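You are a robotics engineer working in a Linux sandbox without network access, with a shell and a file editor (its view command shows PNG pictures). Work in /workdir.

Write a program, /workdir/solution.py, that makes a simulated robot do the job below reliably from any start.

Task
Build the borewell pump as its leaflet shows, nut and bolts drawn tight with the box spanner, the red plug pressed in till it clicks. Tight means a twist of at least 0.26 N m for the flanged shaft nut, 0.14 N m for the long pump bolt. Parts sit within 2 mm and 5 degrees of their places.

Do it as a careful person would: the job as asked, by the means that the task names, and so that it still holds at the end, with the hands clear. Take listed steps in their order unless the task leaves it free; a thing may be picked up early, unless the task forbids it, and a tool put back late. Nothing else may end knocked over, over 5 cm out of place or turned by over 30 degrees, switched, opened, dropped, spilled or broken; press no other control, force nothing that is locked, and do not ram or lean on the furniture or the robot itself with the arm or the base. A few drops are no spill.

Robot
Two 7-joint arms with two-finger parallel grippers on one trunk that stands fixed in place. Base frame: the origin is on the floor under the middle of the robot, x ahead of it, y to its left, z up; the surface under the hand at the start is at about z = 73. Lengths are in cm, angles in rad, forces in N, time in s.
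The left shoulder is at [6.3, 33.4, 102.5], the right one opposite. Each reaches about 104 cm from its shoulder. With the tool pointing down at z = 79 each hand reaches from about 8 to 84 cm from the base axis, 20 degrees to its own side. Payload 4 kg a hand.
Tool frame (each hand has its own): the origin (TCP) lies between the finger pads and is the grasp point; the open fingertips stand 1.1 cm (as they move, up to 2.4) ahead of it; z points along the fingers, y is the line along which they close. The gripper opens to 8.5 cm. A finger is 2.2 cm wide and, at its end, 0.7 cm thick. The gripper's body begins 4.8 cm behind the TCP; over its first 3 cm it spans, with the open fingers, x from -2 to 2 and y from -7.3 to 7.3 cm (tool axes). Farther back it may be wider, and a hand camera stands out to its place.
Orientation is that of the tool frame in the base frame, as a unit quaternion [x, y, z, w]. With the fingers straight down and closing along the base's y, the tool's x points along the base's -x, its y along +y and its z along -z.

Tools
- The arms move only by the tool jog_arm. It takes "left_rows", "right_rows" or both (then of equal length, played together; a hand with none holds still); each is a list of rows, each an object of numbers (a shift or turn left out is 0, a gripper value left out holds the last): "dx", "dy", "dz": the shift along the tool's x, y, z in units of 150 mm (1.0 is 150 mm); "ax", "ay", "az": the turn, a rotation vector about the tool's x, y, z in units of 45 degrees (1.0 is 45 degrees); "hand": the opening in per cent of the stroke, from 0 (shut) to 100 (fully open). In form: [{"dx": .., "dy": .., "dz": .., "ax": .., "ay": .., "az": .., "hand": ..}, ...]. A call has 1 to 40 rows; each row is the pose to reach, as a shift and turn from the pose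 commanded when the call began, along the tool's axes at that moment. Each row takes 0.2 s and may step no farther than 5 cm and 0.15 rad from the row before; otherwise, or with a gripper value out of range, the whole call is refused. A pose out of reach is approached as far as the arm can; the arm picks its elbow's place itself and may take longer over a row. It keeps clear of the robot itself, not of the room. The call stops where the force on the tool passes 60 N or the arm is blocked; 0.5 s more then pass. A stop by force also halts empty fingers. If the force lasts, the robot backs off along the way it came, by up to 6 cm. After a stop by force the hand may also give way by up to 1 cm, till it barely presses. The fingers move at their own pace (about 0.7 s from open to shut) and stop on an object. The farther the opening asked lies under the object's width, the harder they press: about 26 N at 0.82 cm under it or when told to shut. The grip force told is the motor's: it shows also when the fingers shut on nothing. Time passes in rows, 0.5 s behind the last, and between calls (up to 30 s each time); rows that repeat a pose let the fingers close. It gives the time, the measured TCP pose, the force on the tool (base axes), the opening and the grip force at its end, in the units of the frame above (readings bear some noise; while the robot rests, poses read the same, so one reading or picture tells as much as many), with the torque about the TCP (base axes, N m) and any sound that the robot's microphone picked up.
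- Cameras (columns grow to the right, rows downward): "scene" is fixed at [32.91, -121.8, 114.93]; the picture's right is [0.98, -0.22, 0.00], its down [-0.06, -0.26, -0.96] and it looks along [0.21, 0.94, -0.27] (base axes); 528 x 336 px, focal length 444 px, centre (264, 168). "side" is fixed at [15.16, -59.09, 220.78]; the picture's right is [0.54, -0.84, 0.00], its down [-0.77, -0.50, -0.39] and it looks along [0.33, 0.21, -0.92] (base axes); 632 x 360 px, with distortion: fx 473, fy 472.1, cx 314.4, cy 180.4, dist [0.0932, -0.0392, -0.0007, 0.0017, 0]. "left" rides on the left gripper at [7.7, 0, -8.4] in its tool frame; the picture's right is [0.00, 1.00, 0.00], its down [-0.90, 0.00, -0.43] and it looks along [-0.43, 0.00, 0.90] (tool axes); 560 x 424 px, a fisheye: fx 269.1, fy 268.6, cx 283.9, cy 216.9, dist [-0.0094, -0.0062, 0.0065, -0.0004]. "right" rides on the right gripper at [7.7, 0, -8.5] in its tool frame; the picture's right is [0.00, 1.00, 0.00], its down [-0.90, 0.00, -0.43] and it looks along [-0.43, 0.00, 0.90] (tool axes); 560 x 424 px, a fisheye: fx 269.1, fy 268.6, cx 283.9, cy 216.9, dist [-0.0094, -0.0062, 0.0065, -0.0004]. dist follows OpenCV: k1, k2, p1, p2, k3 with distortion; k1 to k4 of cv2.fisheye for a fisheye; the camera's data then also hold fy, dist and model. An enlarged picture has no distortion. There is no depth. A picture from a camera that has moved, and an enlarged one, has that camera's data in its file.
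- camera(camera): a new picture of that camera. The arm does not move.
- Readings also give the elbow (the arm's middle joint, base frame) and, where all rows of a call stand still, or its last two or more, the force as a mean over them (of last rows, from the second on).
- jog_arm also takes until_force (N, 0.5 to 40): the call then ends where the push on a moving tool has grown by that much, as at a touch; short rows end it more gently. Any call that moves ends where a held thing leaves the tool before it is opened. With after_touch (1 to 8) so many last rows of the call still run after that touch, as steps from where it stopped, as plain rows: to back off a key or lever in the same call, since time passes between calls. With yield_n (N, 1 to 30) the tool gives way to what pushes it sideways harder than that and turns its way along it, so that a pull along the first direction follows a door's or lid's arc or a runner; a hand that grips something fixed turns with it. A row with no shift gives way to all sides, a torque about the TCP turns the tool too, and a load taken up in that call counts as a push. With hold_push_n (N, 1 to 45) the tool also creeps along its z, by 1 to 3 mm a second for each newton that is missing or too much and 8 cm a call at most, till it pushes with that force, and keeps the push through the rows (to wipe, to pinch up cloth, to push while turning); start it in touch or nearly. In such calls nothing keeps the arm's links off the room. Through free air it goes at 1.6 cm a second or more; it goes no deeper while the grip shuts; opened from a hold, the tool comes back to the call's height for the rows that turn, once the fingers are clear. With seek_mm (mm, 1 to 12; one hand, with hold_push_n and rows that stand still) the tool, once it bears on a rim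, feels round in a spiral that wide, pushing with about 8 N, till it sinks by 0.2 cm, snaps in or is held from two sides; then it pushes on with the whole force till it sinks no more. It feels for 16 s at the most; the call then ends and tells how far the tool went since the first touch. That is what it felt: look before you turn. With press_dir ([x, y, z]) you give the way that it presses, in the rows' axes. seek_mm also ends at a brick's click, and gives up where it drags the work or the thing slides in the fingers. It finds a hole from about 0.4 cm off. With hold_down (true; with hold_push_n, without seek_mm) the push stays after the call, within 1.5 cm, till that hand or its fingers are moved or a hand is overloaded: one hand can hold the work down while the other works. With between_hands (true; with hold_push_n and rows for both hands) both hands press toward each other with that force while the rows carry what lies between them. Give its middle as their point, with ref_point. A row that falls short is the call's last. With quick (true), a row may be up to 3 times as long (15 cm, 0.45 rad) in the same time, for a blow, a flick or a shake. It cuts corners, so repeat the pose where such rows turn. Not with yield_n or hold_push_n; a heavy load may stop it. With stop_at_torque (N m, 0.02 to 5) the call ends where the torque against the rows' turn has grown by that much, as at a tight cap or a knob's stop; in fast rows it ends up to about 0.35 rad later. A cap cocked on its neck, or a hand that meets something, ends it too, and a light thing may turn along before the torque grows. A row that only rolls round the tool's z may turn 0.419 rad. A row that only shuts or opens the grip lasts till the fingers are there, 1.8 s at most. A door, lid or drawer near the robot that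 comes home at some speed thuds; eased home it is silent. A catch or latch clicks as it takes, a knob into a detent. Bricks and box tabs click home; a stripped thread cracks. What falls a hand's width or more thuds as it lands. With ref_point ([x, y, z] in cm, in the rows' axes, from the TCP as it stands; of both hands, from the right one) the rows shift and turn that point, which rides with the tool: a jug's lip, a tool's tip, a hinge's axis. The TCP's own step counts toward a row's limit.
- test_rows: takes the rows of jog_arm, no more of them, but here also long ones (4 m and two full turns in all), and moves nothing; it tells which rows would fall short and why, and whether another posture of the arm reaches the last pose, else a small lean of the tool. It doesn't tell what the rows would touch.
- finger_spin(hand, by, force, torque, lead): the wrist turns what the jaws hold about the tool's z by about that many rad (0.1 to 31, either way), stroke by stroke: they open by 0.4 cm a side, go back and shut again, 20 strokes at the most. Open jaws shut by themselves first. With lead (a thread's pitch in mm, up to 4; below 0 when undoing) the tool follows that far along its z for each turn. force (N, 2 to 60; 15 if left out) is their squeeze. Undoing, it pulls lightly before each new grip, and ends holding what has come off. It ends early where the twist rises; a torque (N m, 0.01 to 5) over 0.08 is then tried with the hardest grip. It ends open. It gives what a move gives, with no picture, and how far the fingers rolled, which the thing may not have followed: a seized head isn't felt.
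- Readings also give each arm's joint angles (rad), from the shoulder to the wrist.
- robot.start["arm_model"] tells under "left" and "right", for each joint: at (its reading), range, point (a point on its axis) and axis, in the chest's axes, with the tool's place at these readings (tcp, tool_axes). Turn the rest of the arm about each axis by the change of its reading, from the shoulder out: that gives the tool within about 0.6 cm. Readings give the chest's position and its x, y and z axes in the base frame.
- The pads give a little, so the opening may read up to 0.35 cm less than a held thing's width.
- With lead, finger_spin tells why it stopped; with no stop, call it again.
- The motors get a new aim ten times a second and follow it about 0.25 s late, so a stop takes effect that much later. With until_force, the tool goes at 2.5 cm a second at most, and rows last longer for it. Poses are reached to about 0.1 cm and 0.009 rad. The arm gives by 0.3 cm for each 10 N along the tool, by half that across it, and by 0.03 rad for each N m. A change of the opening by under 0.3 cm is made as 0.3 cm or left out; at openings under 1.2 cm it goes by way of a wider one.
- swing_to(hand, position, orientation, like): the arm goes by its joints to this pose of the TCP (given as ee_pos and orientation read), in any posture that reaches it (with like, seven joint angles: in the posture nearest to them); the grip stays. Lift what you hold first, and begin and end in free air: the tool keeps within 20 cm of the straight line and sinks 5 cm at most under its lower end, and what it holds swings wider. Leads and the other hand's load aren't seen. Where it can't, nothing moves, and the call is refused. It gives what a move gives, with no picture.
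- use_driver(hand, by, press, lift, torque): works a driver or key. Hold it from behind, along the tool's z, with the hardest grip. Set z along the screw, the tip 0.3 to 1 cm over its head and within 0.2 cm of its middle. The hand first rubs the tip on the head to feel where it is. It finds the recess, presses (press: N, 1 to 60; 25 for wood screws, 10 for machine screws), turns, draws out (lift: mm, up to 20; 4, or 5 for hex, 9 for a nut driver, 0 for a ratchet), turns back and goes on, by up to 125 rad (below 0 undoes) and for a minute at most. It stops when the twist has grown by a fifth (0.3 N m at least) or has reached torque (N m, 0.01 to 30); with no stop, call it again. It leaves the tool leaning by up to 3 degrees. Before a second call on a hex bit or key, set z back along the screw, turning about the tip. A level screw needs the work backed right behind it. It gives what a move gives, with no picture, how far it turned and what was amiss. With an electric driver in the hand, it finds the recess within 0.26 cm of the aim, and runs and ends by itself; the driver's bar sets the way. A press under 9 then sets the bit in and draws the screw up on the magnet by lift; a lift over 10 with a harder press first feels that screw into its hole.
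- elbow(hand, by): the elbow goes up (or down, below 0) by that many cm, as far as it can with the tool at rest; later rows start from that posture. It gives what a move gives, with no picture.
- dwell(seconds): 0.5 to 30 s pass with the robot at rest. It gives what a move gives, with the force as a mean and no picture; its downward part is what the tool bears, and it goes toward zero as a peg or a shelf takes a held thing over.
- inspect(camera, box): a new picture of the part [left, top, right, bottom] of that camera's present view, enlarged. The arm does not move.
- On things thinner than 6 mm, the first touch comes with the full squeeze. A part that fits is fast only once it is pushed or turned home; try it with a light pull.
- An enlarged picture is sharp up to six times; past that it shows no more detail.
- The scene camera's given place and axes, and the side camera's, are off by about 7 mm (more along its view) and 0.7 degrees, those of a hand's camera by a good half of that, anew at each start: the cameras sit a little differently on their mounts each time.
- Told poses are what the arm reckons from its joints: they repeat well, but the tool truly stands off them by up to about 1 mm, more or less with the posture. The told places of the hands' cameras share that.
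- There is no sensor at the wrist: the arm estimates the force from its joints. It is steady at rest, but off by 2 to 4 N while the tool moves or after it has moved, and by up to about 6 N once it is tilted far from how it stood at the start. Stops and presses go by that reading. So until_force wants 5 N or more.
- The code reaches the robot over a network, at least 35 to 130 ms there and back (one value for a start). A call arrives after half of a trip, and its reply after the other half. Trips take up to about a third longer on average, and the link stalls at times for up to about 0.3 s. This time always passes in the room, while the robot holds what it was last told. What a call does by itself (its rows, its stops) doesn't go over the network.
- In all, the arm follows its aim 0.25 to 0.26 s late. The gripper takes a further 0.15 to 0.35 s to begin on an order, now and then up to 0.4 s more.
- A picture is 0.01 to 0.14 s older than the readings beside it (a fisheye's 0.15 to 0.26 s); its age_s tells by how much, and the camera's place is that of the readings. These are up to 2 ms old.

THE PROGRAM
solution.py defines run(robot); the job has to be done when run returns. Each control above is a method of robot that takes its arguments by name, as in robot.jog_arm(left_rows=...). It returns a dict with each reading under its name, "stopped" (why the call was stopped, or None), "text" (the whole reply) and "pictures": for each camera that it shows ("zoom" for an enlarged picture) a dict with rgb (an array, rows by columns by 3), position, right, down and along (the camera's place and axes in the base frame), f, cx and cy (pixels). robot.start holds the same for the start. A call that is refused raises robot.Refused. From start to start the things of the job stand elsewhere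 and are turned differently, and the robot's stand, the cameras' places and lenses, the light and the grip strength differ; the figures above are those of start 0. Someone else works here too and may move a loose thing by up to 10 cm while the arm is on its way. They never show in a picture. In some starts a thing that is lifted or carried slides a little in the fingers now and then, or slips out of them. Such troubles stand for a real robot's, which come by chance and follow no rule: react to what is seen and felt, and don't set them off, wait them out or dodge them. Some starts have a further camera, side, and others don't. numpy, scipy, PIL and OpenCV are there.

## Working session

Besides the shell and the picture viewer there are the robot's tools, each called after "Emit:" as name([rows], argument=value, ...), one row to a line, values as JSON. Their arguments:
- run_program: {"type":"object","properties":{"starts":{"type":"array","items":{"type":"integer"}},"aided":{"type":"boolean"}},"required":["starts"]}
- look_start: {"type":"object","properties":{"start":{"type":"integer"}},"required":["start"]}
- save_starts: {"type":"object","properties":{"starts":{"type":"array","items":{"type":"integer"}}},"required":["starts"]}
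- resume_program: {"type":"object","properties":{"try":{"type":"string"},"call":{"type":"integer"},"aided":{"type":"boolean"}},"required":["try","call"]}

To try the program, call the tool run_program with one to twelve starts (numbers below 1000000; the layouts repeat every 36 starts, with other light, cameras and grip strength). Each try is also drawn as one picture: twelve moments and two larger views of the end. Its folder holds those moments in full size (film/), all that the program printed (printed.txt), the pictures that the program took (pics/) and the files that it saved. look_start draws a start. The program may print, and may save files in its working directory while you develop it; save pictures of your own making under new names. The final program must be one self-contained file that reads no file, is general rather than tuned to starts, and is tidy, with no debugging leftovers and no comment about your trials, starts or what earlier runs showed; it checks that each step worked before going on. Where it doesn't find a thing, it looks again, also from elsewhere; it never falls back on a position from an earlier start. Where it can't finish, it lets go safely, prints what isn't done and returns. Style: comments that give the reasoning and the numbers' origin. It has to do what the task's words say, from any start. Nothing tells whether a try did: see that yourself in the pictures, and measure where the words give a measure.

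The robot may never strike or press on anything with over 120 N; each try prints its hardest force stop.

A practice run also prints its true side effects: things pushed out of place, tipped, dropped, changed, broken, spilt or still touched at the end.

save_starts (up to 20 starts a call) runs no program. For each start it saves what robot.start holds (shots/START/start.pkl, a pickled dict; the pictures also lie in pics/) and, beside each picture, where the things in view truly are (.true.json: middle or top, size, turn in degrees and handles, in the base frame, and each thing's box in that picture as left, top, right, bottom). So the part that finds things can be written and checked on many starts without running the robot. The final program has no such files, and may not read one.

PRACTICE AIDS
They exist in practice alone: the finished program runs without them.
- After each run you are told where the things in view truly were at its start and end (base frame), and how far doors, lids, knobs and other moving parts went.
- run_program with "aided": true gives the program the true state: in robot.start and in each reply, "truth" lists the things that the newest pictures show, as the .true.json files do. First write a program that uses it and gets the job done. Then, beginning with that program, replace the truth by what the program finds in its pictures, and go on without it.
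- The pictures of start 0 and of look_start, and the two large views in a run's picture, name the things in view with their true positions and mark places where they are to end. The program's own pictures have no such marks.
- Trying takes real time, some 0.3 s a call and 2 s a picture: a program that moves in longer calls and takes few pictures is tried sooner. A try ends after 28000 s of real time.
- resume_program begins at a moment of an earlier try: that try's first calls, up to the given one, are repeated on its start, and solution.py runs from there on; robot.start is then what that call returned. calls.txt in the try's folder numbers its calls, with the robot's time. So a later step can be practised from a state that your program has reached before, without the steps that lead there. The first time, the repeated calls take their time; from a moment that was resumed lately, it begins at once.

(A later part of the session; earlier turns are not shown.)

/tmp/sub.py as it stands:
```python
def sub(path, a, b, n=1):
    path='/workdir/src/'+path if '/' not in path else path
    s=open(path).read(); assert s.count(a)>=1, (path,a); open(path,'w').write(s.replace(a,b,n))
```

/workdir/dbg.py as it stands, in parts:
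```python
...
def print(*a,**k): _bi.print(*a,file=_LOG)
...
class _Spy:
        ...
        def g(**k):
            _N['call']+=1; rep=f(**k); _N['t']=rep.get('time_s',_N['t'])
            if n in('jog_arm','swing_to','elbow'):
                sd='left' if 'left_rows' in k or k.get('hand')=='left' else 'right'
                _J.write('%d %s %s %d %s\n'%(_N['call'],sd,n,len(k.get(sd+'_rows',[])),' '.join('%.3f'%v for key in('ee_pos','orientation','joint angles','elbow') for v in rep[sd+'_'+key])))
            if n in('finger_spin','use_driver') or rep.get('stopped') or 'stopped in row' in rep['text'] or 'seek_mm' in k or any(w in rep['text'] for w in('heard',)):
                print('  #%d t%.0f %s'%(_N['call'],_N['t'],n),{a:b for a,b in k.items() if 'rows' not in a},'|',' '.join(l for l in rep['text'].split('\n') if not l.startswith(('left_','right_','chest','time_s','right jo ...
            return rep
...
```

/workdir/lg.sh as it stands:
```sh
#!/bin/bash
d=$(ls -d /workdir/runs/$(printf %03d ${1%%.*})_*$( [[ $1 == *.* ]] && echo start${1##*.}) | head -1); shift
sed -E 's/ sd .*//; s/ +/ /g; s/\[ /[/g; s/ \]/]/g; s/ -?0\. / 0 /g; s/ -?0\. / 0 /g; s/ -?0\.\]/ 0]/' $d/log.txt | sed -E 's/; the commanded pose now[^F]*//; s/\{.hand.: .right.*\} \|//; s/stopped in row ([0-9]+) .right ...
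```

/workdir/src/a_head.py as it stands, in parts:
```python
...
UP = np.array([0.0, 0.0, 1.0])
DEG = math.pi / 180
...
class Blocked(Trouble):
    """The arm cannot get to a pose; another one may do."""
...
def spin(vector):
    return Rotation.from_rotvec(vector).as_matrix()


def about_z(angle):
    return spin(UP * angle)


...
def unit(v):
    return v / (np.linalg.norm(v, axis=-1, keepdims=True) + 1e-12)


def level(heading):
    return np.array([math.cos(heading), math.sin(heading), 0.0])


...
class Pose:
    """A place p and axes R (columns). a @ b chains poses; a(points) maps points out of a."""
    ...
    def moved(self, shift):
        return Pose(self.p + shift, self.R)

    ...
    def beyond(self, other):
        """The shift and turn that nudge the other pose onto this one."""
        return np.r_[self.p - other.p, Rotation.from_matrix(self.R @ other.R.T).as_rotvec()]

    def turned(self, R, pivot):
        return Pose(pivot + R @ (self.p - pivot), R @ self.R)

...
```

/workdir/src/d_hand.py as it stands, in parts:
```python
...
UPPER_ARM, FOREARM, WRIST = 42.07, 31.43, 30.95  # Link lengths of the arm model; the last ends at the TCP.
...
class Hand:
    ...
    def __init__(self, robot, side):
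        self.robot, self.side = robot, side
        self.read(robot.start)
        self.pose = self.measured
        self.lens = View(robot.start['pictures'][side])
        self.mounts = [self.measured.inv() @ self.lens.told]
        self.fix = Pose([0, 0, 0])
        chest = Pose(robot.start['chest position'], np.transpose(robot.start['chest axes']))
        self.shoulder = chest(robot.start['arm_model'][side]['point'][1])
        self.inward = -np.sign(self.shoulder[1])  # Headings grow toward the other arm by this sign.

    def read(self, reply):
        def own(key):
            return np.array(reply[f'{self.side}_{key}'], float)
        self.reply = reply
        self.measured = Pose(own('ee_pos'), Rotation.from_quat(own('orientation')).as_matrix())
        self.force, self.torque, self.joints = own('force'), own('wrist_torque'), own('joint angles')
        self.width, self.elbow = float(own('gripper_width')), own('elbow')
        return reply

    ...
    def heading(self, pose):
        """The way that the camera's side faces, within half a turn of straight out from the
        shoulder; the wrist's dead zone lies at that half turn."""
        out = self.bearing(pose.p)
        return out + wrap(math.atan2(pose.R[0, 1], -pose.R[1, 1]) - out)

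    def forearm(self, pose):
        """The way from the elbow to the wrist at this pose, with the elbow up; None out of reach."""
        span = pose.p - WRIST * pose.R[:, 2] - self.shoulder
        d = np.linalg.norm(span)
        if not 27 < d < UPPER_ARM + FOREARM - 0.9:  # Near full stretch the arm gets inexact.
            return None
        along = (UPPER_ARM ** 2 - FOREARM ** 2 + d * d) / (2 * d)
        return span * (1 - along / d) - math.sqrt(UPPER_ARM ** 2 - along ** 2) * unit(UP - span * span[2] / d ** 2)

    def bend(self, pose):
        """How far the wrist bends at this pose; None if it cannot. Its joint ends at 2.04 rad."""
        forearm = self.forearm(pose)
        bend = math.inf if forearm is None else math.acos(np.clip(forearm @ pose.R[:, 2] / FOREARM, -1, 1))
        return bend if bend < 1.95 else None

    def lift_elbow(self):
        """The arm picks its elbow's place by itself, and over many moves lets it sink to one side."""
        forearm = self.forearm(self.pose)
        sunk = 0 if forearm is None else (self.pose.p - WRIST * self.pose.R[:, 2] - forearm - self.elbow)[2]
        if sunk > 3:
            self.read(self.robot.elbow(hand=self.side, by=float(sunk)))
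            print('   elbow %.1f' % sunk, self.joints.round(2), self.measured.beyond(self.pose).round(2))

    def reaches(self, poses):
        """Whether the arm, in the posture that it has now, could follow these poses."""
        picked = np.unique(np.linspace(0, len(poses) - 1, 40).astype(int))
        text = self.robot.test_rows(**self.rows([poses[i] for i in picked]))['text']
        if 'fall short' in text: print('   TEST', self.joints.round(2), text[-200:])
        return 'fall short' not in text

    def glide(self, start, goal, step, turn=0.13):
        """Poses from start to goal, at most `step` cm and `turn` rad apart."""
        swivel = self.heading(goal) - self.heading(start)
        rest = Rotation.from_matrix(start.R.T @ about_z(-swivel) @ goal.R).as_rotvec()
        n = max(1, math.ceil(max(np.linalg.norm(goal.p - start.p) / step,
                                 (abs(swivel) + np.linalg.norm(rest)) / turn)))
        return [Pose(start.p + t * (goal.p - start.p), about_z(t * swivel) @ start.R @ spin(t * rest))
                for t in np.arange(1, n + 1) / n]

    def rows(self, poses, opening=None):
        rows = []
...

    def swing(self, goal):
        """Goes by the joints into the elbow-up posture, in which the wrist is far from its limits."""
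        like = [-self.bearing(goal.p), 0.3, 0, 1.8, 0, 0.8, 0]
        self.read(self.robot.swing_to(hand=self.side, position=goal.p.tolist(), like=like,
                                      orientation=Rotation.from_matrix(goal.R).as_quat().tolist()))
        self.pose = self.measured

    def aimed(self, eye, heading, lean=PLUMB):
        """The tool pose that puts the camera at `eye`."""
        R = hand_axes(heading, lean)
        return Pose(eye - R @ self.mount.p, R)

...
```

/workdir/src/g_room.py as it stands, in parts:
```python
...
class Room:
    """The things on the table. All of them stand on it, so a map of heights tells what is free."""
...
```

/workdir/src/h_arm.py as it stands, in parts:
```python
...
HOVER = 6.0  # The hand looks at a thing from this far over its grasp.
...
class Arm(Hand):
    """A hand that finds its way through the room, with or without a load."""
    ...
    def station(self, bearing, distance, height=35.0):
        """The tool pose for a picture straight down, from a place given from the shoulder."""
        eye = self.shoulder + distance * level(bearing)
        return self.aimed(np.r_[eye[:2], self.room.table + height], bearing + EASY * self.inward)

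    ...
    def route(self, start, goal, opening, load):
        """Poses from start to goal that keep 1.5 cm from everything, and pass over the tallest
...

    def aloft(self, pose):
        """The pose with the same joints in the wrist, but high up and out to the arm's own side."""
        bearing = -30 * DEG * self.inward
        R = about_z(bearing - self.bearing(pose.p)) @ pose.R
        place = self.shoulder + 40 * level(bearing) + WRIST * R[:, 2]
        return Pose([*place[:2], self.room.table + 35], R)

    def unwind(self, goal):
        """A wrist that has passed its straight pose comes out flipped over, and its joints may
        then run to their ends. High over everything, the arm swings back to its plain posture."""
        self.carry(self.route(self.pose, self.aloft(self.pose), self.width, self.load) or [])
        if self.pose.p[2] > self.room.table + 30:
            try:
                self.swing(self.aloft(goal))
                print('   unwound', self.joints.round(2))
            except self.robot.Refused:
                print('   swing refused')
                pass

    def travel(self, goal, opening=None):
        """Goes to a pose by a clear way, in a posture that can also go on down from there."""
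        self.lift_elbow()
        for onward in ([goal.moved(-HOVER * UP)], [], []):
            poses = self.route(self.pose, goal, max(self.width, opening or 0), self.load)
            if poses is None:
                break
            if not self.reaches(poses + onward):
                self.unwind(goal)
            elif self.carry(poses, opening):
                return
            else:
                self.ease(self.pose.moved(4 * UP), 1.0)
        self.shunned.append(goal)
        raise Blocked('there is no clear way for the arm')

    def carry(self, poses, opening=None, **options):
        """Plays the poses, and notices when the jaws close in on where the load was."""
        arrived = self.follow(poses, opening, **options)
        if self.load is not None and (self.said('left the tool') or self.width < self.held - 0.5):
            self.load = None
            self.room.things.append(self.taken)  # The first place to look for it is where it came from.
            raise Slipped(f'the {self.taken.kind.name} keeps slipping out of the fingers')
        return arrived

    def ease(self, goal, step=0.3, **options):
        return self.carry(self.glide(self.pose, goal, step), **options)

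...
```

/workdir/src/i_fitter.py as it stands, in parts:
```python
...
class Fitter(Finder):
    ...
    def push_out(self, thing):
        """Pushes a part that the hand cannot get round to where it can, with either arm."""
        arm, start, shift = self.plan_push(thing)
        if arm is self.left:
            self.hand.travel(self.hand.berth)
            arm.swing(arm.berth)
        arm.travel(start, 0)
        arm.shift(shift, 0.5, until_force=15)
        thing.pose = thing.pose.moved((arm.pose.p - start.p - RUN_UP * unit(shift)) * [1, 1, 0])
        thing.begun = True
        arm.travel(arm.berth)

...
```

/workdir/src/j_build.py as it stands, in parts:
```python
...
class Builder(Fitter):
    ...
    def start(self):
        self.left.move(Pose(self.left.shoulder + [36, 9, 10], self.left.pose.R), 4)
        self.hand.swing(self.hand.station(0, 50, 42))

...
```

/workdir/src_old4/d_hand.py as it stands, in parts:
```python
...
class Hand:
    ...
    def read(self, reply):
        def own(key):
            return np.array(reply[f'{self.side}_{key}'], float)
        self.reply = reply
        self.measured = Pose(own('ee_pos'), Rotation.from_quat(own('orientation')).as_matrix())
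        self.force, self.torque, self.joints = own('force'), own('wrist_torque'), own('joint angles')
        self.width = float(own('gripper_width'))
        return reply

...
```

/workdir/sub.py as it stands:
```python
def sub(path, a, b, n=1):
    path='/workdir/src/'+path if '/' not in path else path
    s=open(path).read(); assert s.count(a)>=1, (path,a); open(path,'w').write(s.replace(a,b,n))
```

Emit:
run_program(starts=[0,1,2,3,5,8,9,10])

```text
start 0: the program ran to its end; ended at 1772 s after 743 calls; force stops 0; side effects: none; picture: runs/053_start0/film.png
truly, at the start (base frame, cm): fibre thrust washer middle [63.7, -3.8, 74.7], turned -90.0 degrees; black stage impeller middle [40.2, -0.5, 74.0], turned -94.0 degrees; cream diffuser bowl middle [57.6, -49.4, 74.2], turned 7.0 degrees; black stage impeller middle [38.3, -24.7, 74.0], turned 118.0 degrees; cream diffuser bowl middle [39.7, -43.2, 74.2], turned 95.0 degrees; black stage impeller middle [42.0, -15.7, 74.0], turned 62.0 degrees; cream diffuser bowl middle [49.1, -42.6, 74.2], turned 105.0 degrees; black stage impeller middle [47.3, -4.3, 74.0], turned -80.0 degrees; cream diffuser bowl middle [74.3, -61.6, 74.2], turned 61.0 degrees; bronze shaft sleeve middle [79.2, 6.7, 73.6], turned 149.0 degrees; grey valve body middle [70.8, -27.1, 74.9], turned 45.0 degrees; blue valve poppet middle [53.1, 9.6, 74.3], turned 50.0 degrees; brass discharge head middle [67.9, -44.1, 75.1], turned 58.0 degrees; flanged shaft nut middle [63.7, -8.5, 74.7], turned -90.0 degrees; long pump bolt middle [71.8, 4.5, 81.7], turned -90.0 degrees; long pump bolt middle [72.2, 0.4, 81.7], turned -90.0 degrees
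truly, at the end (base frame, cm): fibre thrust washer middle [57.5, -25.0, 77.4], turned -82.0 degrees; black stage impeller middle [57.5, -25.0, 82.6], turned -155.0 degrees; cream diffuser bowl middle [57.5, -25.0, 82.8], turned 31.0 degrees; black stage impeller middle [57.5, -25.0, 78.6], turned 88.0 degrees; cream diffuser bowl middle [57.5, -25.0, 78.8], turned 120.0 degrees; black stage impeller middle [57.5, -25.0, 80.6], turned 26.0 degrees; cream diffuser bowl middle [57.5, -25.0, 80.8], turned 135.0 degrees; black stage impeller middle [57.5, -25.0, 84.6], turned -99.0 degrees; cream diffuser bowl middle [57.4, -25.0, 84.8], turned 91.0 degrees; bronze shaft sleeve middle [57.5, -24.9, 86.2], turned -165.0 degrees; grey valve body middle [57.5, -25.0, 87.5], turned 50.0 degrees; blue valve poppet middle [57.5, -25.0, 89.6], turned 15.0 degrees; brass discharge head middle [57.5, -25.0, 91.2], turned 90.0 degrees; flanged shaft nut middle [57.5, -25.0, 87.3], turned -65.0 degrees; long pump bolt middle [71.8, 4.5, 81.7], turned -90.0 degrees; long pump bolt middle [57.5, -21.0, 84.2], turned 153.0 degrees
   elbow 11.1 [ 2.06 -0.28  2.51  1.72  0.93  0.92  1.75] [ 0.02  0.03  0.02 -0.    0.   -0.  ]

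start 1: the program ran to its end; ended at 1378 s after 706 calls; force stops 0; side effects: none; picture: runs/053_start1/film.png
truly, at the start (base frame, cm): fibre thrust washer middle [63.7, -3.8, 74.7], turned -90.0 degrees; black stage impeller middle [62.4, 17.0, 74.0], turned -159.0 degrees; cream diffuser bowl middle [27.4, -40.9, 74.2], turned 4.0 degrees; black stage impeller middle [43.0, -9.8, 74.0], turned -70.0 degrees; cream diffuser bowl middle [48.9, -43.2, 74.2], turned 106.0 degrees; black stage impeller middle [76.7, 13.9, 74.0], turned 173.0 degrees; cream diffuser bowl middle [49.9, -59.3, 74.2], turned 94.0 degrees; black stage impeller middle [71.7, -16.7, 74.0], turned -166.0 degrees; cream diffuser bowl middle [36.2, -22.0, 74.2], turned 8.0 degrees; bronze shaft sleeve middle [51.9, -6.9, 73.6], turned 97.0 degrees; grey valve body middle [64.0, -52.4, 74.9], turned 87.0 degrees; blue valve poppet middle [64.4, 7.4, 74.3], turned -5.0 degrees; brass discharge head middle [80.3, -55.9, 75.1], turned -167.0 degrees; flanged shaft nut middle [63.7, -8.5, 74.7], turned -90.0 degrees; long pump bolt middle [71.8, 4.5, 81.7], turned -90.0 degrees; long pump bolt middle [72.2, 0.4, 81.7], turned -90.0 degrees
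truly, at the end (base frame, cm): fibre thrust washer middle [57.5, -25.0, 77.4], turned -82.0 degrees; black stage impeller middle [57.5, -25.0, 82.6], turned 144.0 degrees; cream diffuser bowl middle [57.5, -25.0, 78.8], turned 4.0 degrees; black stage impeller middle [57.5, -25.0, 78.6], turned -89.0 degrees; cream diffuser bowl middle [57.5, -25.0, 82.8], turned 126.0 degrees; black stage impeller middle [57.5, -25.0, 84.6], turned -160.0 degrees; cream diffuser bowl middle [57.5, -25.0, 84.8], turned 134.0 degrees; black stage impeller middle [57.5, -25.0, 80.6], turned -151.0 degrees; cream diffuser bowl middle [57.4, -25.0, 80.8], turned -3.0 degrees; bronze shaft sleeve middle [57.5, -25.0, 86.2], turned 70.0 degrees; grey valve body middle [57.5, -25.0, 87.5], turned 116.0 degrees; blue valve poppet middle [57.6, -25.0, 89.6], turned -10.0 degrees; brass discharge head middle [57.5, -25.0, 91.1], turned -90.0 degrees; flanged shaft nut middle [57.5, -25.0, 87.3], turned -129.0 degrees; long pump bolt middle [71.8, 4.5, 81.7], turned -90.0 degrees; long pump bolt middle [72.2, 0.4, 81.7], turned -90.0 degrees
   elbow 10.7 [ 2.02 -0.3   2.43  1.65  0.82  1.01  1.84] [ 0.01  0.02 -0.02 -0.    0.    0.  ]

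start 2: the program ran to its end; ended at 1086 s after 504 calls; force stops 0; side effects: none; picture: runs/053_start2/film.png
truly, at the start (base frame, cm): fibre thrust washer middle [63.7, -3.8, 74.7], turned -90.0 degrees; black stage impeller middle [57.6, 9.5, 74.0], turned 60.0 degrees; cream diffuser bowl middle [42.5, -41.7, 74.2], turned 17.0 degrees; black stage impeller middle [40.9, -12.5, 74.0], turned -172.0 degrees; cream diffuser bowl middle [39.6, -59.2, 74.2], turned 112.0 degrees; black stage impeller middle [71.8, -21.4, 74.0], turned 130.0 degrees; cream diffuser bowl middle [47.4, -22.6, 74.2], turned -100.0 degrees; black stage impeller middle [49.6, -9.5, 74.0], turned -99.0 degrees; cream diffuser bowl middle [64.0, -37.4, 74.2], turned 87.0 degrees; bronze shaft sleeve middle [89.0, 3.1, 73.6], turned 133.0 degrees; grey valve body middle [53.6, -39.9, 74.9], turned 72.0 degrees; blue valve poppet middle [47.0, 13.7, 74.3], turned 34.0 degrees; brass discharge head middle [47.9, -70.6, 75.1], turned -33.0 degrees; flanged shaft nut middle [63.7, -8.5, 74.7], turned -90.0 degrees; long pump bolt middle [71.8, 4.5, 81.7], turned -90.0 degrees; long pump bolt middle [72.2, 0.4, 81.7], turned -90.0 degrees
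truly, at the end (base frame, cm): fibre thrust washer middle [57.6, -24.9, 77.4], turned 11.0 degrees; black stage impeller middle [57.5, -25.0, 84.6], turned 32.0 degrees; cream diffuser bowl middle [57.5, -24.9, 78.8], turned 37.0 degrees; black stage impeller middle [57.5, -25.0, 78.6], turned 153.0 degrees; cream diffuser bowl middle [57.5, -25.0, 80.8], turned 157.0 degrees; black stage impeller middle [57.5, -25.0, 82.6], turned 150.0 degrees; cream diffuser bowl middle [57.6, -25.0, 82.8], turned -95.0 degrees; black stage impeller middle [57.5, -25.0, 80.6], turned -90.0 degrees; cream diffuser bowl middle [57.5, -25.0, 84.8], turned 102.0 degrees; bronze shaft sleeve middle [57.5, -25.0, 86.2], turned 180.0 degrees; grey valve body middle [53.6, -39.9, 74.9], turned 72.0 degrees; blue valve poppet middle [47.0, 13.7, 74.3], turned 34.0 degrees; brass discharge head middle [47.9, -70.6, 75.1], turned -33.0 degrees; flanged shaft nut middle [57.5, -25.0, 87.3], turned -10.0 degrees; long pump bolt middle [71.8, 4.5, 81.7], turned -90.0 degrees; long pump bolt middle [72.2, 0.4, 81.7], turned -90.0 degrees
   elbow 13.0 [ 1.86 -0.3   2.22  1.61  0.54  1.    2.44] [-0.01  0.    0.01  0.   -0.    0.  ]

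start 3: the program ran to its end; ended at 1180 s after 527 calls; force stops 0; side effects: none; picture: runs/053_start3/film.png
truly, at the start (base frame, cm): fibre thrust washer middle [63.7, -8.8, 74.7], turned -90.0 degrees; black stage impeller middle [39.5, -33.9, 74.0], turned -161.0 degrees; cream diffuser bowl middle [33.8, -52.5, 74.2], turned 55.0 degrees; black stage impeller middle [45.3, 8.7, 74.0], turned -5.0 degrees; cream diffuser bowl middle [62.9, -46.7, 74.2], turned -102.0 degrees; black stage impeller middle [48.0, -25.2, 74.0], turned -23.0 degrees; cream diffuser bowl middle [42.9, -42.7, 74.2], turned -33.0 degrees; black stage impeller middle [53.3, -5.1, 74.0], turned 174.0 degrees; cream diffuser bowl middle [47.1, -65.3, 74.2], turned -49.0 degrees; bronze shaft sleeve middle [52.2, -15.2, 73.6], turned -99.0 degrees; grey valve body middle [70.0, -35.0, 74.9], turned -175.0 degrees; blue valve poppet middle [70.8, -24.1, 74.3], turned -152.0 degrees; brass discharge head middle [62.3, -72.6, 75.1], turned -27.0 degrees; flanged shaft nut middle [63.7, -13.5, 74.7], turned -90.0 degrees; long pump bolt middle [71.8, -0.5, 81.7], turned -90.0 degrees; long pump bolt middle [72.2, -4.6, 81.7], turned -90.0 degrees
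truly, at the end (base frame, cm): fibre thrust washer middle [57.4, -30.0, 77.4], turned 4.0 degrees; black stage impeller middle [57.5, -30.0, 78.6], turned 149.0 degrees; cream diffuser bowl middle [57.6, -30.0, 78.8], turned 95.0 degrees; black stage impeller middle [57.5, -30.0, 84.6], turned -33.0 degrees; cream diffuser bowl middle [57.5, -30.0, 84.8], turned -67.0 degrees; black stage impeller middle [57.5, -30.0, 80.6], turned -29.0 degrees; cream diffuser bowl middle [57.5, -30.0, 80.8], turned -13.0 degrees; black stage impeller middle [57.5, -30.0, 82.6], turned 146.0 degrees; cream diffuser bowl middle [57.5, -30.0, 82.8], turned -10.0 degrees; bronze shaft sleeve middle [57.5, -30.0, 86.2], turned -113.0 degrees; grey valve body middle [57.5, -29.9, 87.5], turned -170.0 degrees; blue valve poppet middle [57.5, -29.9, 89.6], turned -155.0 degrees; brass discharge head middle [57.5, -29.9, 91.1], turned 90.0 degrees; flanged shaft nut middle [57.5, -30.0, 87.3], turned -66.0 degrees; long pump bolt middle [71.8, -0.5, 81.7], turned -90.0 degrees; long pump bolt middle [72.2, -4.6, 81.7], turned -90.0 degrees
Stopped: there is no clear way for the arm. Not done: first bolt, second bolt, tighten the first bolt, tighten the second bolt, spanner back after the

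start 5: the program ran to its end; ended at 1106 s after 526 calls; force stops 0; side effects: bw spanner is still touched; picture: runs/053_start5/film.png
truly, at the start (base frame, cm): fibre thrust washer middle [63.7, -3.8, 74.7], turned -90.0 degrees; black stage impeller middle [50.6, -35.6, 74.0], turned 2.0 degrees; cream diffuser bowl middle [52.7, -6.8, 74.2], turned -50.0 degrees; black stage impeller middle [37.9, -24.9, 74.0], turned -93.0 degrees; cream diffuser bowl middle [32.4, -52.3, 74.2], turned -169.0 degrees; black stage impeller middle [73.4, -27.2, 74.0], turned 81.0 degrees; cream diffuser bowl middle [69.0, -15.8, 74.2], turned -98.0 degrees; black stage impeller middle [68.7, 14.0, 74.0], turned -31.0 degrees; cream diffuser bowl middle [52.5, -42.8, 74.2], turned 4.0 degrees; bronze shaft sleeve middle [56.9, 7.9, 73.6], turned 0.0 degrees; grey valve body middle [65.7, -33.3, 74.9], turned -176.0 degrees; blue valve poppet middle [54.5, 18.4, 74.3], turned -108.0 degrees; brass discharge head middle [77.0, -55.0, 75.1], turned 7.0 degrees; flanged shaft nut middle [63.9, -9.8, 74.4], turned -86.0 degrees; long pump bolt middle [71.8, 4.5, 81.7], turned -90.0 degrees; long pump bolt middle [72.2, 0.4, 81.7], turned -90.0 degrees
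truly, at the end (base frame, cm): fibre thrust washer middle [57.6, -25.0, 77.4], turned -93.0 degrees; black stage impeller middle [57.5, -25.0, 80.6], turned -31.0 degrees; cream diffuser bowl middle [57.5, -25.0, 82.8], turned -70.0 degrees; black stage impeller middle [57.5, -25.0, 78.6], turned -90.0 degrees; cream diffuser bowl middle [57.5, -24.9, 78.8], turned -115.0 degrees; black stage impeller middle [57.5, -25.0, 82.6], turned 90.0 degrees; cream diffuser bowl middle [57.5, -25.0, 84.8], turned -103.0 degrees; black stage impeller middle [57.5, -25.0, 84.6], turned 28.0 degrees; cream diffuser bowl middle [57.5, -24.9, 80.8], turned 25.0 degrees; bronze shaft sleeve middle [57.5, -25.0, 86.2], turned -37.0 degrees; grey valve body middle [65.7, -33.3, 74.9], turned -176.0 degrees; blue valve poppet middle [54.5, 18.4, 74.3], turned -108.0 degrees; brass discharge head middle [77.0, -55.0, 75.1], turned 7.0 degrees; flanged shaft nut middle [57.5, -25.0, 87.3], turned -106.0 degrees; long pump bolt middle [71.8, 4.5, 81.7], turned -90.0 degrees; long pump bolt middle [72.2, 0.4, 81.7], turned -90.0 degrees
The hand could not be taken clear: there is no clear way for the arm.

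start 8: the program ran to its end; ended at 203 s after 102 calls; force stops 0; side effects: none; picture: runs/053_start8/film.png
truly, at the start (base frame, cm): fibre thrust washer middle [63.7, -3.8, 74.7], turned -90.0 degrees; black stage impeller middle [63.7, 14.0, 74.0], turned -69.0 degrees; cream diffuser bowl middle [46.0, -34.0, 74.2], turned -108.0 degrees; black stage impeller middle [37.8, -10.1, 74.0], turned -110.0 degrees; cream diffuser bowl middle [40.4, -56.4, 74.2], turned -66.0 degrees; black stage impeller middle [55.1, -39.7, 74.0], turned 100.0 degrees; cream diffuser bowl middle [51.7, -10.2, 74.2], turned -86.0 degrees; black stage impeller middle [66.1, -17.2, 74.0], turned -82.0 degrees; cream diffuser bowl middle [49.5, -53.8, 74.2], turned -170.0 degrees; bronze shaft sleeve middle [40.7, 11.3, 73.6], turned 83.0 degrees; grey valve body middle [43.2, -66.6, 74.9], turned 78.0 degrees; blue valve poppet middle [84.2, -0.4, 74.3], turned 173.0 degrees; brass discharge head middle [67.6, -47.9, 75.1], turned 27.0 degrees; flanged shaft nut middle [63.7, -8.5, 74.7], turned -90.0 degrees; long pump bolt middle [71.8, 4.5, 81.7], turned -90.0 degrees; long pump bolt middle [72.2, 0.4, 81.7], turned -90.0 degrees
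truly, at the end (base frame, cm): fibre thrust washer middle [63.7, -3.8, 74.7], turned -90.0 degrees; black stage impeller middle [63.7, 14.0, 74.0], turned -69.0 degrees; cream diffuser bowl middle [46.0, -34.0, 74.2], turned -108.0 degrees; black stage impeller middle [37.8, -10.1, 74.0], turned -110.0 degrees; cream diffuser bowl middle [40.4, -56.4, 74.2], turned -66.0 degrees; black stage impeller middle [55.1, -39.7, 74.0], turned 100.0 degrees; cream diffuser bowl middle [51.7, -10.2, 74.2], turned -86.0 degrees; black stage impeller middle [66.1, -17.2, 74.0], turned -82.0 degrees; cream diffuser bowl middle [49.5, -53.8, 74.2], turned -170.0 degrees; bronze shaft sleeve middle [40.7, 11.3, 73.6], turned 83.0 degrees; grey valve body middle [43.2, -66.6, 74.9], turned 78.0 degrees; blue valve poppet middle [84.2, -0.4, 74.3], turned 173.0 degrees; brass discharge head middle [67.6, -47.9, 75.1], turned 27.0 degrees; flanged shaft nut middle [63.7, -8.5, 74.7], turned -90.0 degrees; long pump bolt middle [71.8, 4.5, 81.7], turned -90.0 degrees; long pump bolt middle [72.2, 0.4, 81.7], turned -90.0 degrees
   unwound [-0.84  0.25 -0.39  1.58 -0.33  1.12  1.18]

start 9: the program ran to its end; ended at 647 s after 297 calls; force stops 0; side effects: none; picture: runs/053_start9/film.png
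truly, at the start (base frame, cm): fibre thrust washer middle [63.7, -3.8, 74.7], turned -90.0 degrees; black stage impeller middle [81.2, -0.1, 74.0], turned 10.0 degrees; cream diffuser bowl middle [41.8, -26.2, 74.2], turned 97.0 degrees; black stage impeller middle [38.8, 7.2, 74.0], turned 37.0 degrees; cream diffuser bowl middle [63.6, -64.1, 74.2], turned 110.0 degrees; black stage impeller middle [65.6, -36.0, 74.0], turned 122.0 degrees; cream diffuser bowl middle [69.2, -20.8, 74.2], turned 101.0 degrees; black stage impeller middle [53.9, 5.9, 74.0], turned -9.0 degrees; cream diffuser bowl middle [46.3, -50.5, 74.2], turned -45.0 degrees; bronze shaft sleeve middle [45.5, 1.2, 73.6], turned 94.0 degrees; grey valve body middle [55.9, -39.7, 74.9], turned 88.0 degrees; blue valve poppet middle [77.5, 10.9, 74.3], turned 61.0 degrees; brass discharge head middle [69.1, -47.4, 75.1], turned -21.0 degrees; flanged shaft nut middle [63.7, -8.5, 74.7], turned -90.0 degrees; long pump bolt middle [71.8, 4.5, 81.7], turned -90.0 degrees; long pump bolt middle [72.2, 0.4, 81.7], turned -90.0 degrees
truly, at the end (base frame, cm): fibre thrust washer middle [57.5, -25.0, 77.4], turned -90.0 degrees; black stage impeller middle [77.3, 1.6, 74.0], turned 14.0 degrees; cream diffuser bowl middle [57.5, -25.0, 78.8], turned 92.0 degrees; black stage impeller middle [57.5, -25.0, 78.6], turned -30.0 degrees; cream diffuser bowl middle [63.6, -64.1, 74.2], turned 110.0 degrees; black stage impeller middle [57.5, -25.0, 80.6], turned 150.0 degrees; cream diffuser bowl middle [57.5, -25.0, 82.8], turned 80.0 degrees; black stage impeller middle [57.5, -25.0, 82.6], turned -30.0 degrees; cream diffuser bowl middle [57.6, -25.0, 80.8], turned -15.0 degrees; bronze shaft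 sleeve middle [45.5, 1.2, 73.6], turned 94.0 degrees; grey valve body middle [55.9, -39.7, 74.9], turned 88.0 degrees; blue valve poppet middle [77.5, 10.9, 74.3], turned 61.0 degrees; brass discharge head middle [69.1, -47.4, 75.1], turned -21.0 degrees; flanged shaft nut middle [63.7, -8.5, 74.7], turned -90.0 degrees; long pump bolt middle [71.8, 4.5, 81.7], turned -90.0 degrees; long pump bolt middle [72.2, 0.4, 81.7], turned -90.0 degrees
Stopped: the impeller cannot be reached. Not done: impeller 4, bowl 4, sleeve, shaft nut, tighten the nut, spanner back after the nut, valve body, pop

start 10: the program ran to its end; ended at 1420 s after 569 calls; force stops 0; side effects: none; picture: runs/053_start10/film.png
truly, at the start (base frame, cm): fibre thrust washer middle [63.7, -3.8, 74.7], turned -95.0 degrees; black stage impeller middle [43.8, -7.7, 74.0], turned -24.0 degrees; cream diffuser bowl middle [51.5, -37.3, 74.2], turned -25.0 degrees; black stage impeller middle [50.3, -15.8, 74.0], turned -147.0 degrees; cream diffuser bowl middle [54.0, -53.3, 74.2], turned -98.0 degrees; black stage impeller middle [69.9, -17.3, 74.0], turned 77.0 degrees; cream diffuser bowl middle [61.1, -42.0, 74.2], turned -164.0 degrees; black stage impeller middle [69.1, -28.7, 74.0], turned 4.0 degrees; cream diffuser bowl middle [38.3, -37.8, 74.2], turned -158.0 degrees; bronze shaft sleeve middle [53.6, -9.4, 73.6], turned -41.0 degrees; grey valve body middle [36.1, -23.7, 74.9], turned -64.0 degrees; blue valve poppet middle [63.3, 9.1, 74.3], turned -106.0 degrees; brass discharge head middle [44.4, -65.6, 75.1], turned 72.0 degrees; flanged shaft nut middle [63.7, -8.5, 74.7], turned -90.0 degrees; long pump bolt middle [71.8, 4.5, 81.7], turned -90.0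 degrees; long pump bolt middle [72.2, 0.4, 81.7], turned -90.0 degrees
truly, at the end (base frame, cm): fibre thrust washer middle [57.5, -24.9, 77.4], turned -88.0 degrees; black stage impeller middle [57.5, -25.0, 78.6], turned -31.0 degrees; cream diffuser bowl middle [57.6, -25.0, 80.8], turned -10.0 degrees; black stage impeller middle [57.5, -25.0, 80.6], turned -149.0 degrees; cream diffuser bowl middle [57.6, -25.0, 82.8], turned -66.0 degrees; black stage impeller middle [57.5, -25.0, 84.6], turned 87.0 degrees; cream diffuser bowl middle [57.6, -25.0, 84.8], turned -143.0 degrees; black stage impeller middle [57.5, -25.0, 82.6], turned 30.0 degrees; cream diffuser bowl middle [57.6, -25.0, 78.8], turned -143.0 degrees; bronze shaft sleeve middle [57.5, -25.0, 86.2], turned -43.0 degrees; grey valve body middle [57.7, -25.0, 87.5], turned -82.0 degrees; blue valve poppet middle [57.7, -25.0, 89.6], turned -103.0 degrees; brass discharge head middle [57.7, -25.0, 91.2], turned 94.0 degrees; flanged shaft nut middle [57.5, -25.0, 87.3], turned -63.0 degrees; long pump bolt middle [56.9, -28.3, 84.4], turned -136.0 degrees; long pump bolt middle [57.5, -21.0, 84.2], turned 161.0 degrees
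   elbow 8.8 [ 0.23  0.56  0.26  1.4   2.98 -1.19 -1.88] [ 0.03 -0.03 -0.04  0.    0.    0.  ]
```

```bash
cd /workdir; for s in 0 1 2 3 5 8 9 10; do echo "--- $s: elbow $(grep -ac elbow runs/053_start$s/log.txt) test $(grep -ac TEST runs/053_start$s/log.txt) unw $(grep -ac unwound runs/053_start$s/log.txt)";  W=250 ./lg.sh 53.$s . 2000 | grep -a -B5 -m1 Stopped | sed 's/right hand would fall short: //; s/(1 is at the shoulder)//; s/Not done.*//'; done
```

```text
--- 0: elbow 48 test 56 unw 55
 unwound [1.69 -0.85 1.42 1.72 1.52 1.69 1.46]
 TEST [1.69 -0.85 1.42 1.72 1.52 1.69 1.46] nd would fall short: row 30, 31, 32, 33, 34, 35, 36, 37, 38, 39, 40 (row 30: joint 1 at its end ; short by 2.1 cm and 0.035 rad; another posture of the arm reaches the last pose)
 unwound [1.68 -0.82 1.45 1.72 1.5 1.65 1.46]
 TEST [1.68 -0.82 1.45 1.72 1.5 1.65 1.46] nd would fall short: row 30, 31, 32, 33, 34, 35, 36, 37, 38, 39, 40 (row 30: joint 1 at its end ; short by 2.1 cm and 0.035 rad; another posture of the arm reaches the last pose)
 unwound [1.67 -0.8 1.46 1.73 1.49 1.62 1.45]
Stopped: the bolt could not be found and taken. 
--- 1: elbow 41 test 60 unw 58
 unwound [1.69 -0.79 1.47 1.66 1.39 1.63 1.5]
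 TEST [1.69 -0.79 1.47 1.66 1.39 1.63 1.5] ght hand would fall short: row 31, 32, 33, 34, 35, 36, 37, 38, 39, 40 (row 31: joint 1 at its end ; short by 0.6 cm and 0.0 rad; another posture of the arm reaches the last pose)
 unwound [1.69 -0.79 1.46 1.66 1.39 1.63 1.5]
 TEST [1.69 -0.79 1.46 1.66 1.39 1.63 1.5] ght hand would fall short: row 31, 32, 33, 34, 35, 36, 37, 38, 39, 40 (row 31: joint 1 at its end ; short by 0.6 cm and 0.0 rad; another posture of the arm reaches the last pose)
 unwound [1.69 -0.79 1.46 1.66 1.39 1.63 1.5]
Stopped: the bolt could not be found and taken. 
--- 2: elbow 27 test 50 unw 49
 unwound [1.7 -0.86 1.31 1.61 1.26 1.6 1.93]
 TEST [1.7 -0.86 1.31 1.61 1.26 1.6 1.93] row 35, 36 (row 35: joint 1 at its end ; short by 0.5 cm and 0.0 rad; another posture of the arm reaches the last pose)
 unwound [1.7 -0.86 1.31 1.61 1.25 1.6 1.94]
 TEST [1.7 -0.86 1.31 1.61 1.25 1.6 1.94] row 35, 36, 37 (row 35: joint 1 at its end ; short by 0.6 cm and 0.017 rad; another posture of the arm reaches the last pose)
 unwound [1.7 -0.86 1.32 1.62 1.25 1.59 1.93]
Stopped: the spanner could not be found and taken. 
--- 3: elbow 21 test 13 unw 10
 swing refused
 TEST [-0.1 0.25 0.54 1.56 -0.4 1.07 -2.39] : row 23, 24, 25, 26, 27, 28, 29, 30, 31, 32, 33, 37, 38, 39, 40 (row 23: joint 6, 7 at its end ; short by 0.4 cm and 1.745 rad; another posture of the arm reaches the last pose)
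 swing refused
 TEST [-0.08 0.25 0.57 1.56 -0.37 1.04 -2.51] w 22, 23, 24, 25, 26, 27, 28, 29, 30, 31, 32, 33, 37, 38, 39, 40 (row 22: joint 6, 7 at its end ; short by 0.4 cm and 1.955 rad; another posture of the arm reaches the last pose)
 swing refused
Stopped: there is no clear way for the arm. 
--- 5: elbow 22 test 11 unw 11
 unwound [1.73 -0.86 1.33 1.59 1.25 1.59 1.92]
 TEST [1.73 -0.86 1.33 1.59 1.25 1.59 1.92] row 38, 39, 40 (row 38: joint 1 at its end ; short by 1.4 cm and 0.017 rad; another posture of the arm reaches the last pose)
 unwound [1.73 -0.86 1.33 1.59 1.24 1.58 1.93]
 TEST [1.73 -0.86 1.33 1.59 1.24 1.58 1.93] row 38, 39, 40 (row 38: joint 1 at its end ; short by 1.6 cm and 0.017 rad; another posture of the arm reaches the last pose)
 unwound [1.73 -0.86 1.33 1.59 1.24 1.58 1.93]
Stopped: there is no clear way for the arm. 
--- 8: elbow 7 test 4 unw 1
 swing refused
 TEST [-1.39 0.74 -1.61 1.59 -2.27 -1.08 2.9] row 20, 21, 22, 23, 24, 25, 26 (row 20: joint 7 at its end ; short by 0.8 cm and 0.035 rad; another posture of the arm reaches the last pose)
 swing refused
 TEST [-1.4 0.7 -1.56 1.59 -2.26 -1.06 2.78] row 21, 22, 23, 24, 25, 26, 27 (row 21: joint 7 at its end ; short by 0.3 cm and 0.017 rad; another posture of the arm reaches the last pose)
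 swing refused
Stopped: there is no clear way for the arm. 
--- 9: elbow 20 test 4 unw 4
 #272,276 study impeller 0.62 tilt 0 mid [79.21 1.06 74.04] low 0.03
 push left impeller [79.202 1.056 73.01] 160 3 [0.208 -0.655 -0.726] [0.814 -0.296 0.5] True 85
 elbow 4.3 [-0.04 0.84 -0.17 1.61 -1.53 0.6 2.25] [0.01 0.05 -0.02 0 0 0]
 study impeller 0:0.56:118 1:0.51:99 180:0.41:53 178:0.39:44 14:0.37:36
 #291,295 study impeller 0.56 tilt 0 mid [77.22 1.6 74.05] low 0.04
Stopped: the impeller cannot be reached. 
--- 10: elbow 24 test 4 unw 4
 short 0.05 [-2. 1.8 0.2]
 #561 examine BOLT 0.29 d [0.06 0.02 0 -2.99 -1.73 6.85]
 #564 examine BOLT 0.29 d [0.02 -0.04 0 -3.15 -1.66 4.37]
 #566 t1413 finger_spin  fingers rolled: 0.0 strokes: 0 stopped: the jaws are shut, and hold nothing F [-1.2, 0.3, 1.2] T [0.11, -0.21, 0.15] w 0.0
 z [57.42 -28.9 95.31]
Stopped: the thread does not take. 
```

```bash
cd /workdir && python3 - <<'E'
from sub import sub
s=open('src/d_hand.py').read()
a=s.index('    def forearm(self'); b=s.index('    def reaches(self')
s=s[:a]+'''    def bend(self, pose):
        """How far the wrist bends at this pose with the elbow up; None if it is out of reach."""
        span = pose.p - WRIST * pose.R[:, 2] - self.shoulder
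        d = np.linalg.norm(span)
        if not 27 < d < UPPER_ARM + FOREARM - 0.9:  # Near full stretch the arm gets inexact.
            return None
        along = (UPPER_ARM ** 2 - FOREARM ** 2 + d * d) / (2 * d)
        elbow = span * along / d + math.sqrt(UPPER_ARM ** 2 - along ** 2) * unit(UP - span * span[2] / d ** 2)
        bend = math.acos(np.clip(unit(span - elbow) @ pose.R[:, 2], -1, 1))
        return bend if bend < 1.95 else None  # The joint ends at 2.04 rad.

    def tool_at(self, joints):
        """The tool's pose at these joint angles, by the arm model."""
        model, pose = self.model, self.chest
        for point, axis, turn in zip(model['point'], model['axis'], joints - model['at']):
            pose = pose @ Pose([0, 0, 0]).turned(spin(axis * turn), point)
        return pose @ Pose(model['tcp'], model['tool_axes'].T)

    def posture(self, pose, like=None):
        """Joint angles for a pose, with the elbow up and all joints well within their ranges.
        Of the wrist's two ways to get there it takes the easier, or the one `like` has."""
        low, high = self.model['range'].T

        def strain(joints):
            return np.r_[self.tool_at(joints).beyond(pose) * np.repeat([3, 100], 3), joints[2], (joints[4:] / 2.4) ** 4]

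        seeds = [like[4:]] if like is not None else itertools.product([0], (1, -1), (2, -2))
        return min((least_squares(strain, [self.bearing(pose.p) * self.inward, 0.6, 0, 1.4, *seed], bounds=(low, high), ftol=1e-3)
                    for seed in seeds), key=lambda found: found.cost).x

'''+s[b:]
a=s.index('    def swing(self'); b=s.index('    def aimed(self')
s=s[:a]+'''    def swing(self, joints):
        """Goes to these joint angles, in stages so short that the way is the straight one."""
        for stage in np.linspace(self.joints, joints, int(np.abs(joints - self.joints).max() / 0.9) + 2)[1:]:
            pose = self.tool_at(stage)
            self.read(self.robot.swing_to(hand=self.side, position=pose.p.tolist(), like=stage.tolist(),
                                          orientation=Rotation.from_matrix(pose.R).as_quat().tolist()))
            self.pose = self.measured
        print('   swung', self.joints.round(2), 'off %.2f' % np.abs(self.joints - joints).max())

'''+s[b:]
s=s.replace('''        chest = Pose(robot.start['chest position'], np.transpose(robot.start['chest axes']))
        self.shoulder = chest(robot.start['arm_model'][side]['point'][1])
''','''        self.chest = Pose(robot.start['chest position'], np.transpose(robot.start['chest axes']))
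        self.model = {key: np.array(value, float) for key, value in robot.start['arm_model'][side].items()}
        self.shoulder = self.chest(self.model['point'][1])
''').replace("self.width, self.elbow = float(own('gripper_width')), own('elbow')","self.width = float(own('gripper_width'))")
open('src/d_hand.py','w').write(s)
s=open('src/h_arm.py').read()
a=s.index('    def aloft(self'); b=s.index('    def carry(self')
s=s[:a]+'''    def aloft(self, pose):
        """The pose brought high up and out to the arm's own side, with the same axes toward the arm."""
        bearing = -30 * DEG * self.inward
        R = about_z(bearing - self.bearing(pose.p)) @ pose.R
        for distance in (50, 44, 38, 32):
            place = self.shoulder + distance * level(bearing) + WRIST * R[:, 2]
            high = Pose([*place[:2], self.room.table + 33], R)
            if self.bend(high):
                return high
        return self.berth

    def unwind(self, goal):
        """Over many moves the arm lets its elbow sink to one side or its wrist flip over, till
        joints run to their ends. High over everything it swings back to a plain posture."""
        self.carry(self.route(self.pose, self.aloft(self.pose), self.width, self.load) or [])
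        if self.pose.p[2] > self.room.table + 28:
            try:
                self.swing(self.posture(self.aloft(goal), self.posture(goal)))
            except self.robot.Refused as refusal:
                print('   swing refused', refusal)
                raise Blocked('the arm cannot unwind') from refusal

    def travel(self, goal, opening=None):
        """Goes to a pose by a clear way, in a posture that can also go on down from there."""
        wound = self.joints[1] < -0.1 or abs(self.joints[2]) > 1.3 or abs(self.joints[4]) > 1.9
        if wound and self.load is None and math.dist(self.pose.p, goal.p) > 12:
            print('   wound', self.joints.round(2))
            self.unwind(goal)
        for onward in ([goal.moved(-HOVER * UP)], [], []):
            poses = self.route(self.pose, goal, max(self.width, opening or 0), self.load)
            if poses is None:
                break
            if not self.reaches(poses + onward):
                self.unwind(goal)
            elif self.carry(poses, opening):
                return
            else:
                self.ease(self.pose.moved(4 * UP), 1.0)
        self.shunned.append(goal)
        raise Blocked('there is no clear way for the arm')

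'''+s[b:]
open('src/h_arm.py','w').write(s)
sub('i_fitter.py','arm.swing(arm.berth)','arm.swing(arm.posture(arm.berth))')
sub('j_build.py','self.hand.swing(self.hand.station(0, 50, 42))','self.hand.swing(self.hand.posture(self.hand.station(0, 50, 42)))')
E
cat > t8.py <<'E'
from dev import *
class R: pass
import random; random.seed(1)
def arm(k,side='right'):
    r=R(); r.start=pickle.load(open('shots/%d/start.pkl'%k,'rb')); return Arm(r,side,Room())
h=arm(0)
rows=[np.array(l.split()[4:],float) for f in glob.glob('runs/053_start[0123]/joints.txt') for l in open(f) if ' right ' in l]
P=lambda r:Pose(r[:3],Rotation.from_quat(r[3:7]).as_matrix())
print('fk',np.max([np.abs(h.tool_at(r[7:14]).beyond(P(r))) for r in rows[::20]],0))
t=time.time()
for i in range(14):
    a,b=random.sample(rows,2); g=P(b); qg=h.posture(g); q=h.posture(h.aloft(g),qg)
    al=h.aloft(P(a)); q0=least_squares(lambda q:np.r_[h.tool_at(q).beyond(al)*np.repeat([3,100],3),(q-a[7:14])*.3],a[7:14]).x
    path=np.array([h.tool_at(x).p for x in np.linspace(q0,q,15)])
    print('turn %4.0f lean %3.0f'%((h.heading(g)-h.bearing(g.p))/DEG,math.asin(g.R[2,0])/DEG),qg.round(1),q.round(1),'err %.2f'%np.abs(h.tool_at(q).beyond(h.aloft(g))).max(),'from',q0.round(1),'z %.0f'%(path[:,2].min()-73),'y %.0f'%path[:,1].max())
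print(time.time()-t)
for k in range(0,26,3):
    for side in('right','left'):
        h=arm(k,side); q=h.posture(h.station(0,50,42) if side=='right' else h.berth); path=np.array([h.tool_at(x).p for x in np.linspace(h.joints,q,15)])
        if side=='right' or k==0: print(k,side,h.joints.round(1),q.round(1),path.min(0).round(),path.max(0).round())
E
python3 t8.py
```

```text
fk [0.087 0.156 0.112 0.002 0.003 0.003]
turn  157 lean -25 [-0.9  0.3 -0.5  1.6  0.4  1.   2.4] [-0.9  0.6 -0.7  1.3  0.6  1.1  2.4] err 0.00 from [ 1.9 -0.9  1.5  1.3  1.1  1.8  1.5] z 33 y -55
turn  158 lean -30 [-0.9  0.3 -0.4  1.6  0.5  0.9  2.3] [-0.9  0.6 -0.6  1.3  0.7  1.   2.4] err 0.00 from [-0.1  0.5  0.8  1.3 -0.9  1.3  1.4] z 25 y -51
turn   61 lean   1 [ 0.1  0.6 -0.   1.5 -0.   1.1  1.1] [-0.5  0.5 -0.   1.2 -0.   1.5  1.1] err 0.00 from [-0.2  0.5  0.6  1.3 -0.5  1.1 -2.6] z 32 y -58
turn   61 lean  30 [-0.4  0.6  0.2  2.1  2.  -0.8 -0.7] [-0.1  0.5  0.7  1.3  2.3 -1.3 -1.7] err 0.00 from [-0.5  0.5  0.1  1.3 -0.5  1.2  1.3] z 32 y -50
turn  161 lean -25 [ 0.2  0.9 -0.5  1.2  0.8  0.8  2.2] [-1.   0.6 -0.8  1.3  0.7  1.1  2.4] err 0.00 from [ 1.9 -1.   1.4  1.3  1.4  1.6  2.2] z 33 y -54
turn   61 lean  30 [ 0.1  0.8 -0.2  1.8 -0.6  0.6  1.9] [-0.5  0.5 -0.   1.3 -0.5  1.1  1.2] err 0.00 from [ 2.2 -0.5  2.6  1.3 -0.2  1.1  1.1] z 33 y -45
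turn  168 lean -25 [-1.2  0.3 -0.9  1.6  0.6  1.   2.5] [-1.   0.6 -0.9  1.3  0.8  1.1  2.5] err 0.00 from [-1.   0.6 -0.8  1.3  0.2  0.9  0.4] z 32 y -56
turn  155 lean -35 [-0.7  0.3 -0.3  1.6  0.6  0.8  2.2] [-0.8  0.5 -0.5  1.3  0.7  0.9  2.3] err 0.01 from [ 2.1 -0.6  2.3  1.3  0.7  1.1  2.5] z 33 y -62
turn   31 lean  30 [ 0.3  0.9 -0.1  1.6 -0.9  0.3  1.5] [-0.5  0.5 -0.   1.3 -0.3  0.9  0.7] err 0.00 from [-0.7  0.5 -0.2  1.3 -0.3  1.2  1.2] z 33 y -51
turn  102 lean -34 [ 0.5  0.6 -0.   1.5  0.6  1.2  1.2] [-0.6  0.5 -0.   1.4  0.6  1.2  1.6] err 0.00 from [ 1.9 -1.   1.6  1.4  1.7  1.5  1.8] z 33 y -67
turn  -21 lean  30 [-0.5  0.9  0.   1.5  0.7  0.3 -1.1] [-0.5  0.5  0.   1.3  0.2  0.9 -0.5] err 0.00 from [ 1.9 -0.9  1.6  1.4  1.5  1.5  1.8] z 33 y -61
turn   70 lean  30 [-0.5  0.7 -0.5  2.  -0.5  0.5  2. ] [-0.5  0.5 -0.   1.3 -0.5  1.2  1.4] err 0.00 from [-0.2  0.5  0.5  1.3  0.2  1.2 -1.2] z 29 y -48
turn   61 lean  30 [-0.4  0.8 -0.3  1.8 -0.6  0.6  1.9] [-0.5  0.5 -0.   1.3 -0.5  1.1  1.2] err 0.00 from [-0.4  0.5  0.2  1.3 -0.6  1.1  1.3] z 33 y -50
turn  -86 lean   0 [-0.   0.6  0.   1.4 -0.   1.2 -1.5] [-0.5  0.5  0.   1.2 -0.   1.5 -1.5] err 0.00 from [ 2.3 -0.5  2.6  1.3 -0.2  1.2  1.1] z 33 y -50
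5.733954906463623
0 right [-1.   0.7 -1.7  1.6  0.7  1.7  2.4] [-0.4  0.3 -0.   1.6 -0.5  1.2  1.5] [ 41. -36. 101.] [ 54. -30. 109.]
0 left [ 0.6  0.5  0.   0.9 -0.   1.8  2.5] [-0.8  0.3 -0.   1.7 -0.5  1.2  1.6] [ 46.   4. 104.] [ 53.  51. 117.]
3 right [ 1.7 -0.4  1.1  1.6  0.3  1.7  2.6] [-0.3  0.4 -0.   1.5 -0.5  1.2  1.5] [ 35. -36. 104.] [ 55. -26. 117.]
6 right [ 1.1  0.2  1.6  1.4 -0.2  1.7 -2.7] [-0.4  0.4 -0.   1.5 -0.5  1.2  1.5] [ 40. -37. 104.] [ 55. -36. 116.]
9 right [ 1.1  0.4  1.6  1.4 -0.4  1.7 -2.6] [-0.4  0.4 -0.   1.5 -0.5  1.2  1.5] [ 42. -37. 104.] [ 55. -35. 115.]
12 right [-0.9  0.4 -1.5  1.4  0.5  1.7  2.7] [-0.4  0.3 -0.   1.6 -0.5  1.2  1.6] [ 43. -36. 104.] [ 54. -31. 113.]
15 right [-0.9  0.4 -1.5  1.4  0.4  1.7  2.7] [-0.4  0.3 -0.   1.6 -0.5  1.2  1.6] [ 43. -36. 104.] [ 54. -31. 113.]
18 right [ 1.1  0.4  1.6  1.5 -0.4  1.7 -2.6] [-0.4  0.4 -0.   1.5 -0.5  1.2  1.5] [ 42. -36. 103.] [ 55. -34. 114.]
21 right [ 0.7  0.4  1.4  1.4 -0.4  1.6 -2.5] [-0.4  0.4 -0.   1.5 -0.5  1.2  1.5] [ 44. -41. 103.] [ 55. -36. 112.]
24 right [ 1.9 -0.5  1.1  1.5  0.5  1.8  2.4] [-0.3  0.4 -0.   1.5 -0.5  1.2  1.5] [ 34. -36. 104.] [ 55. -24. 119.]
```

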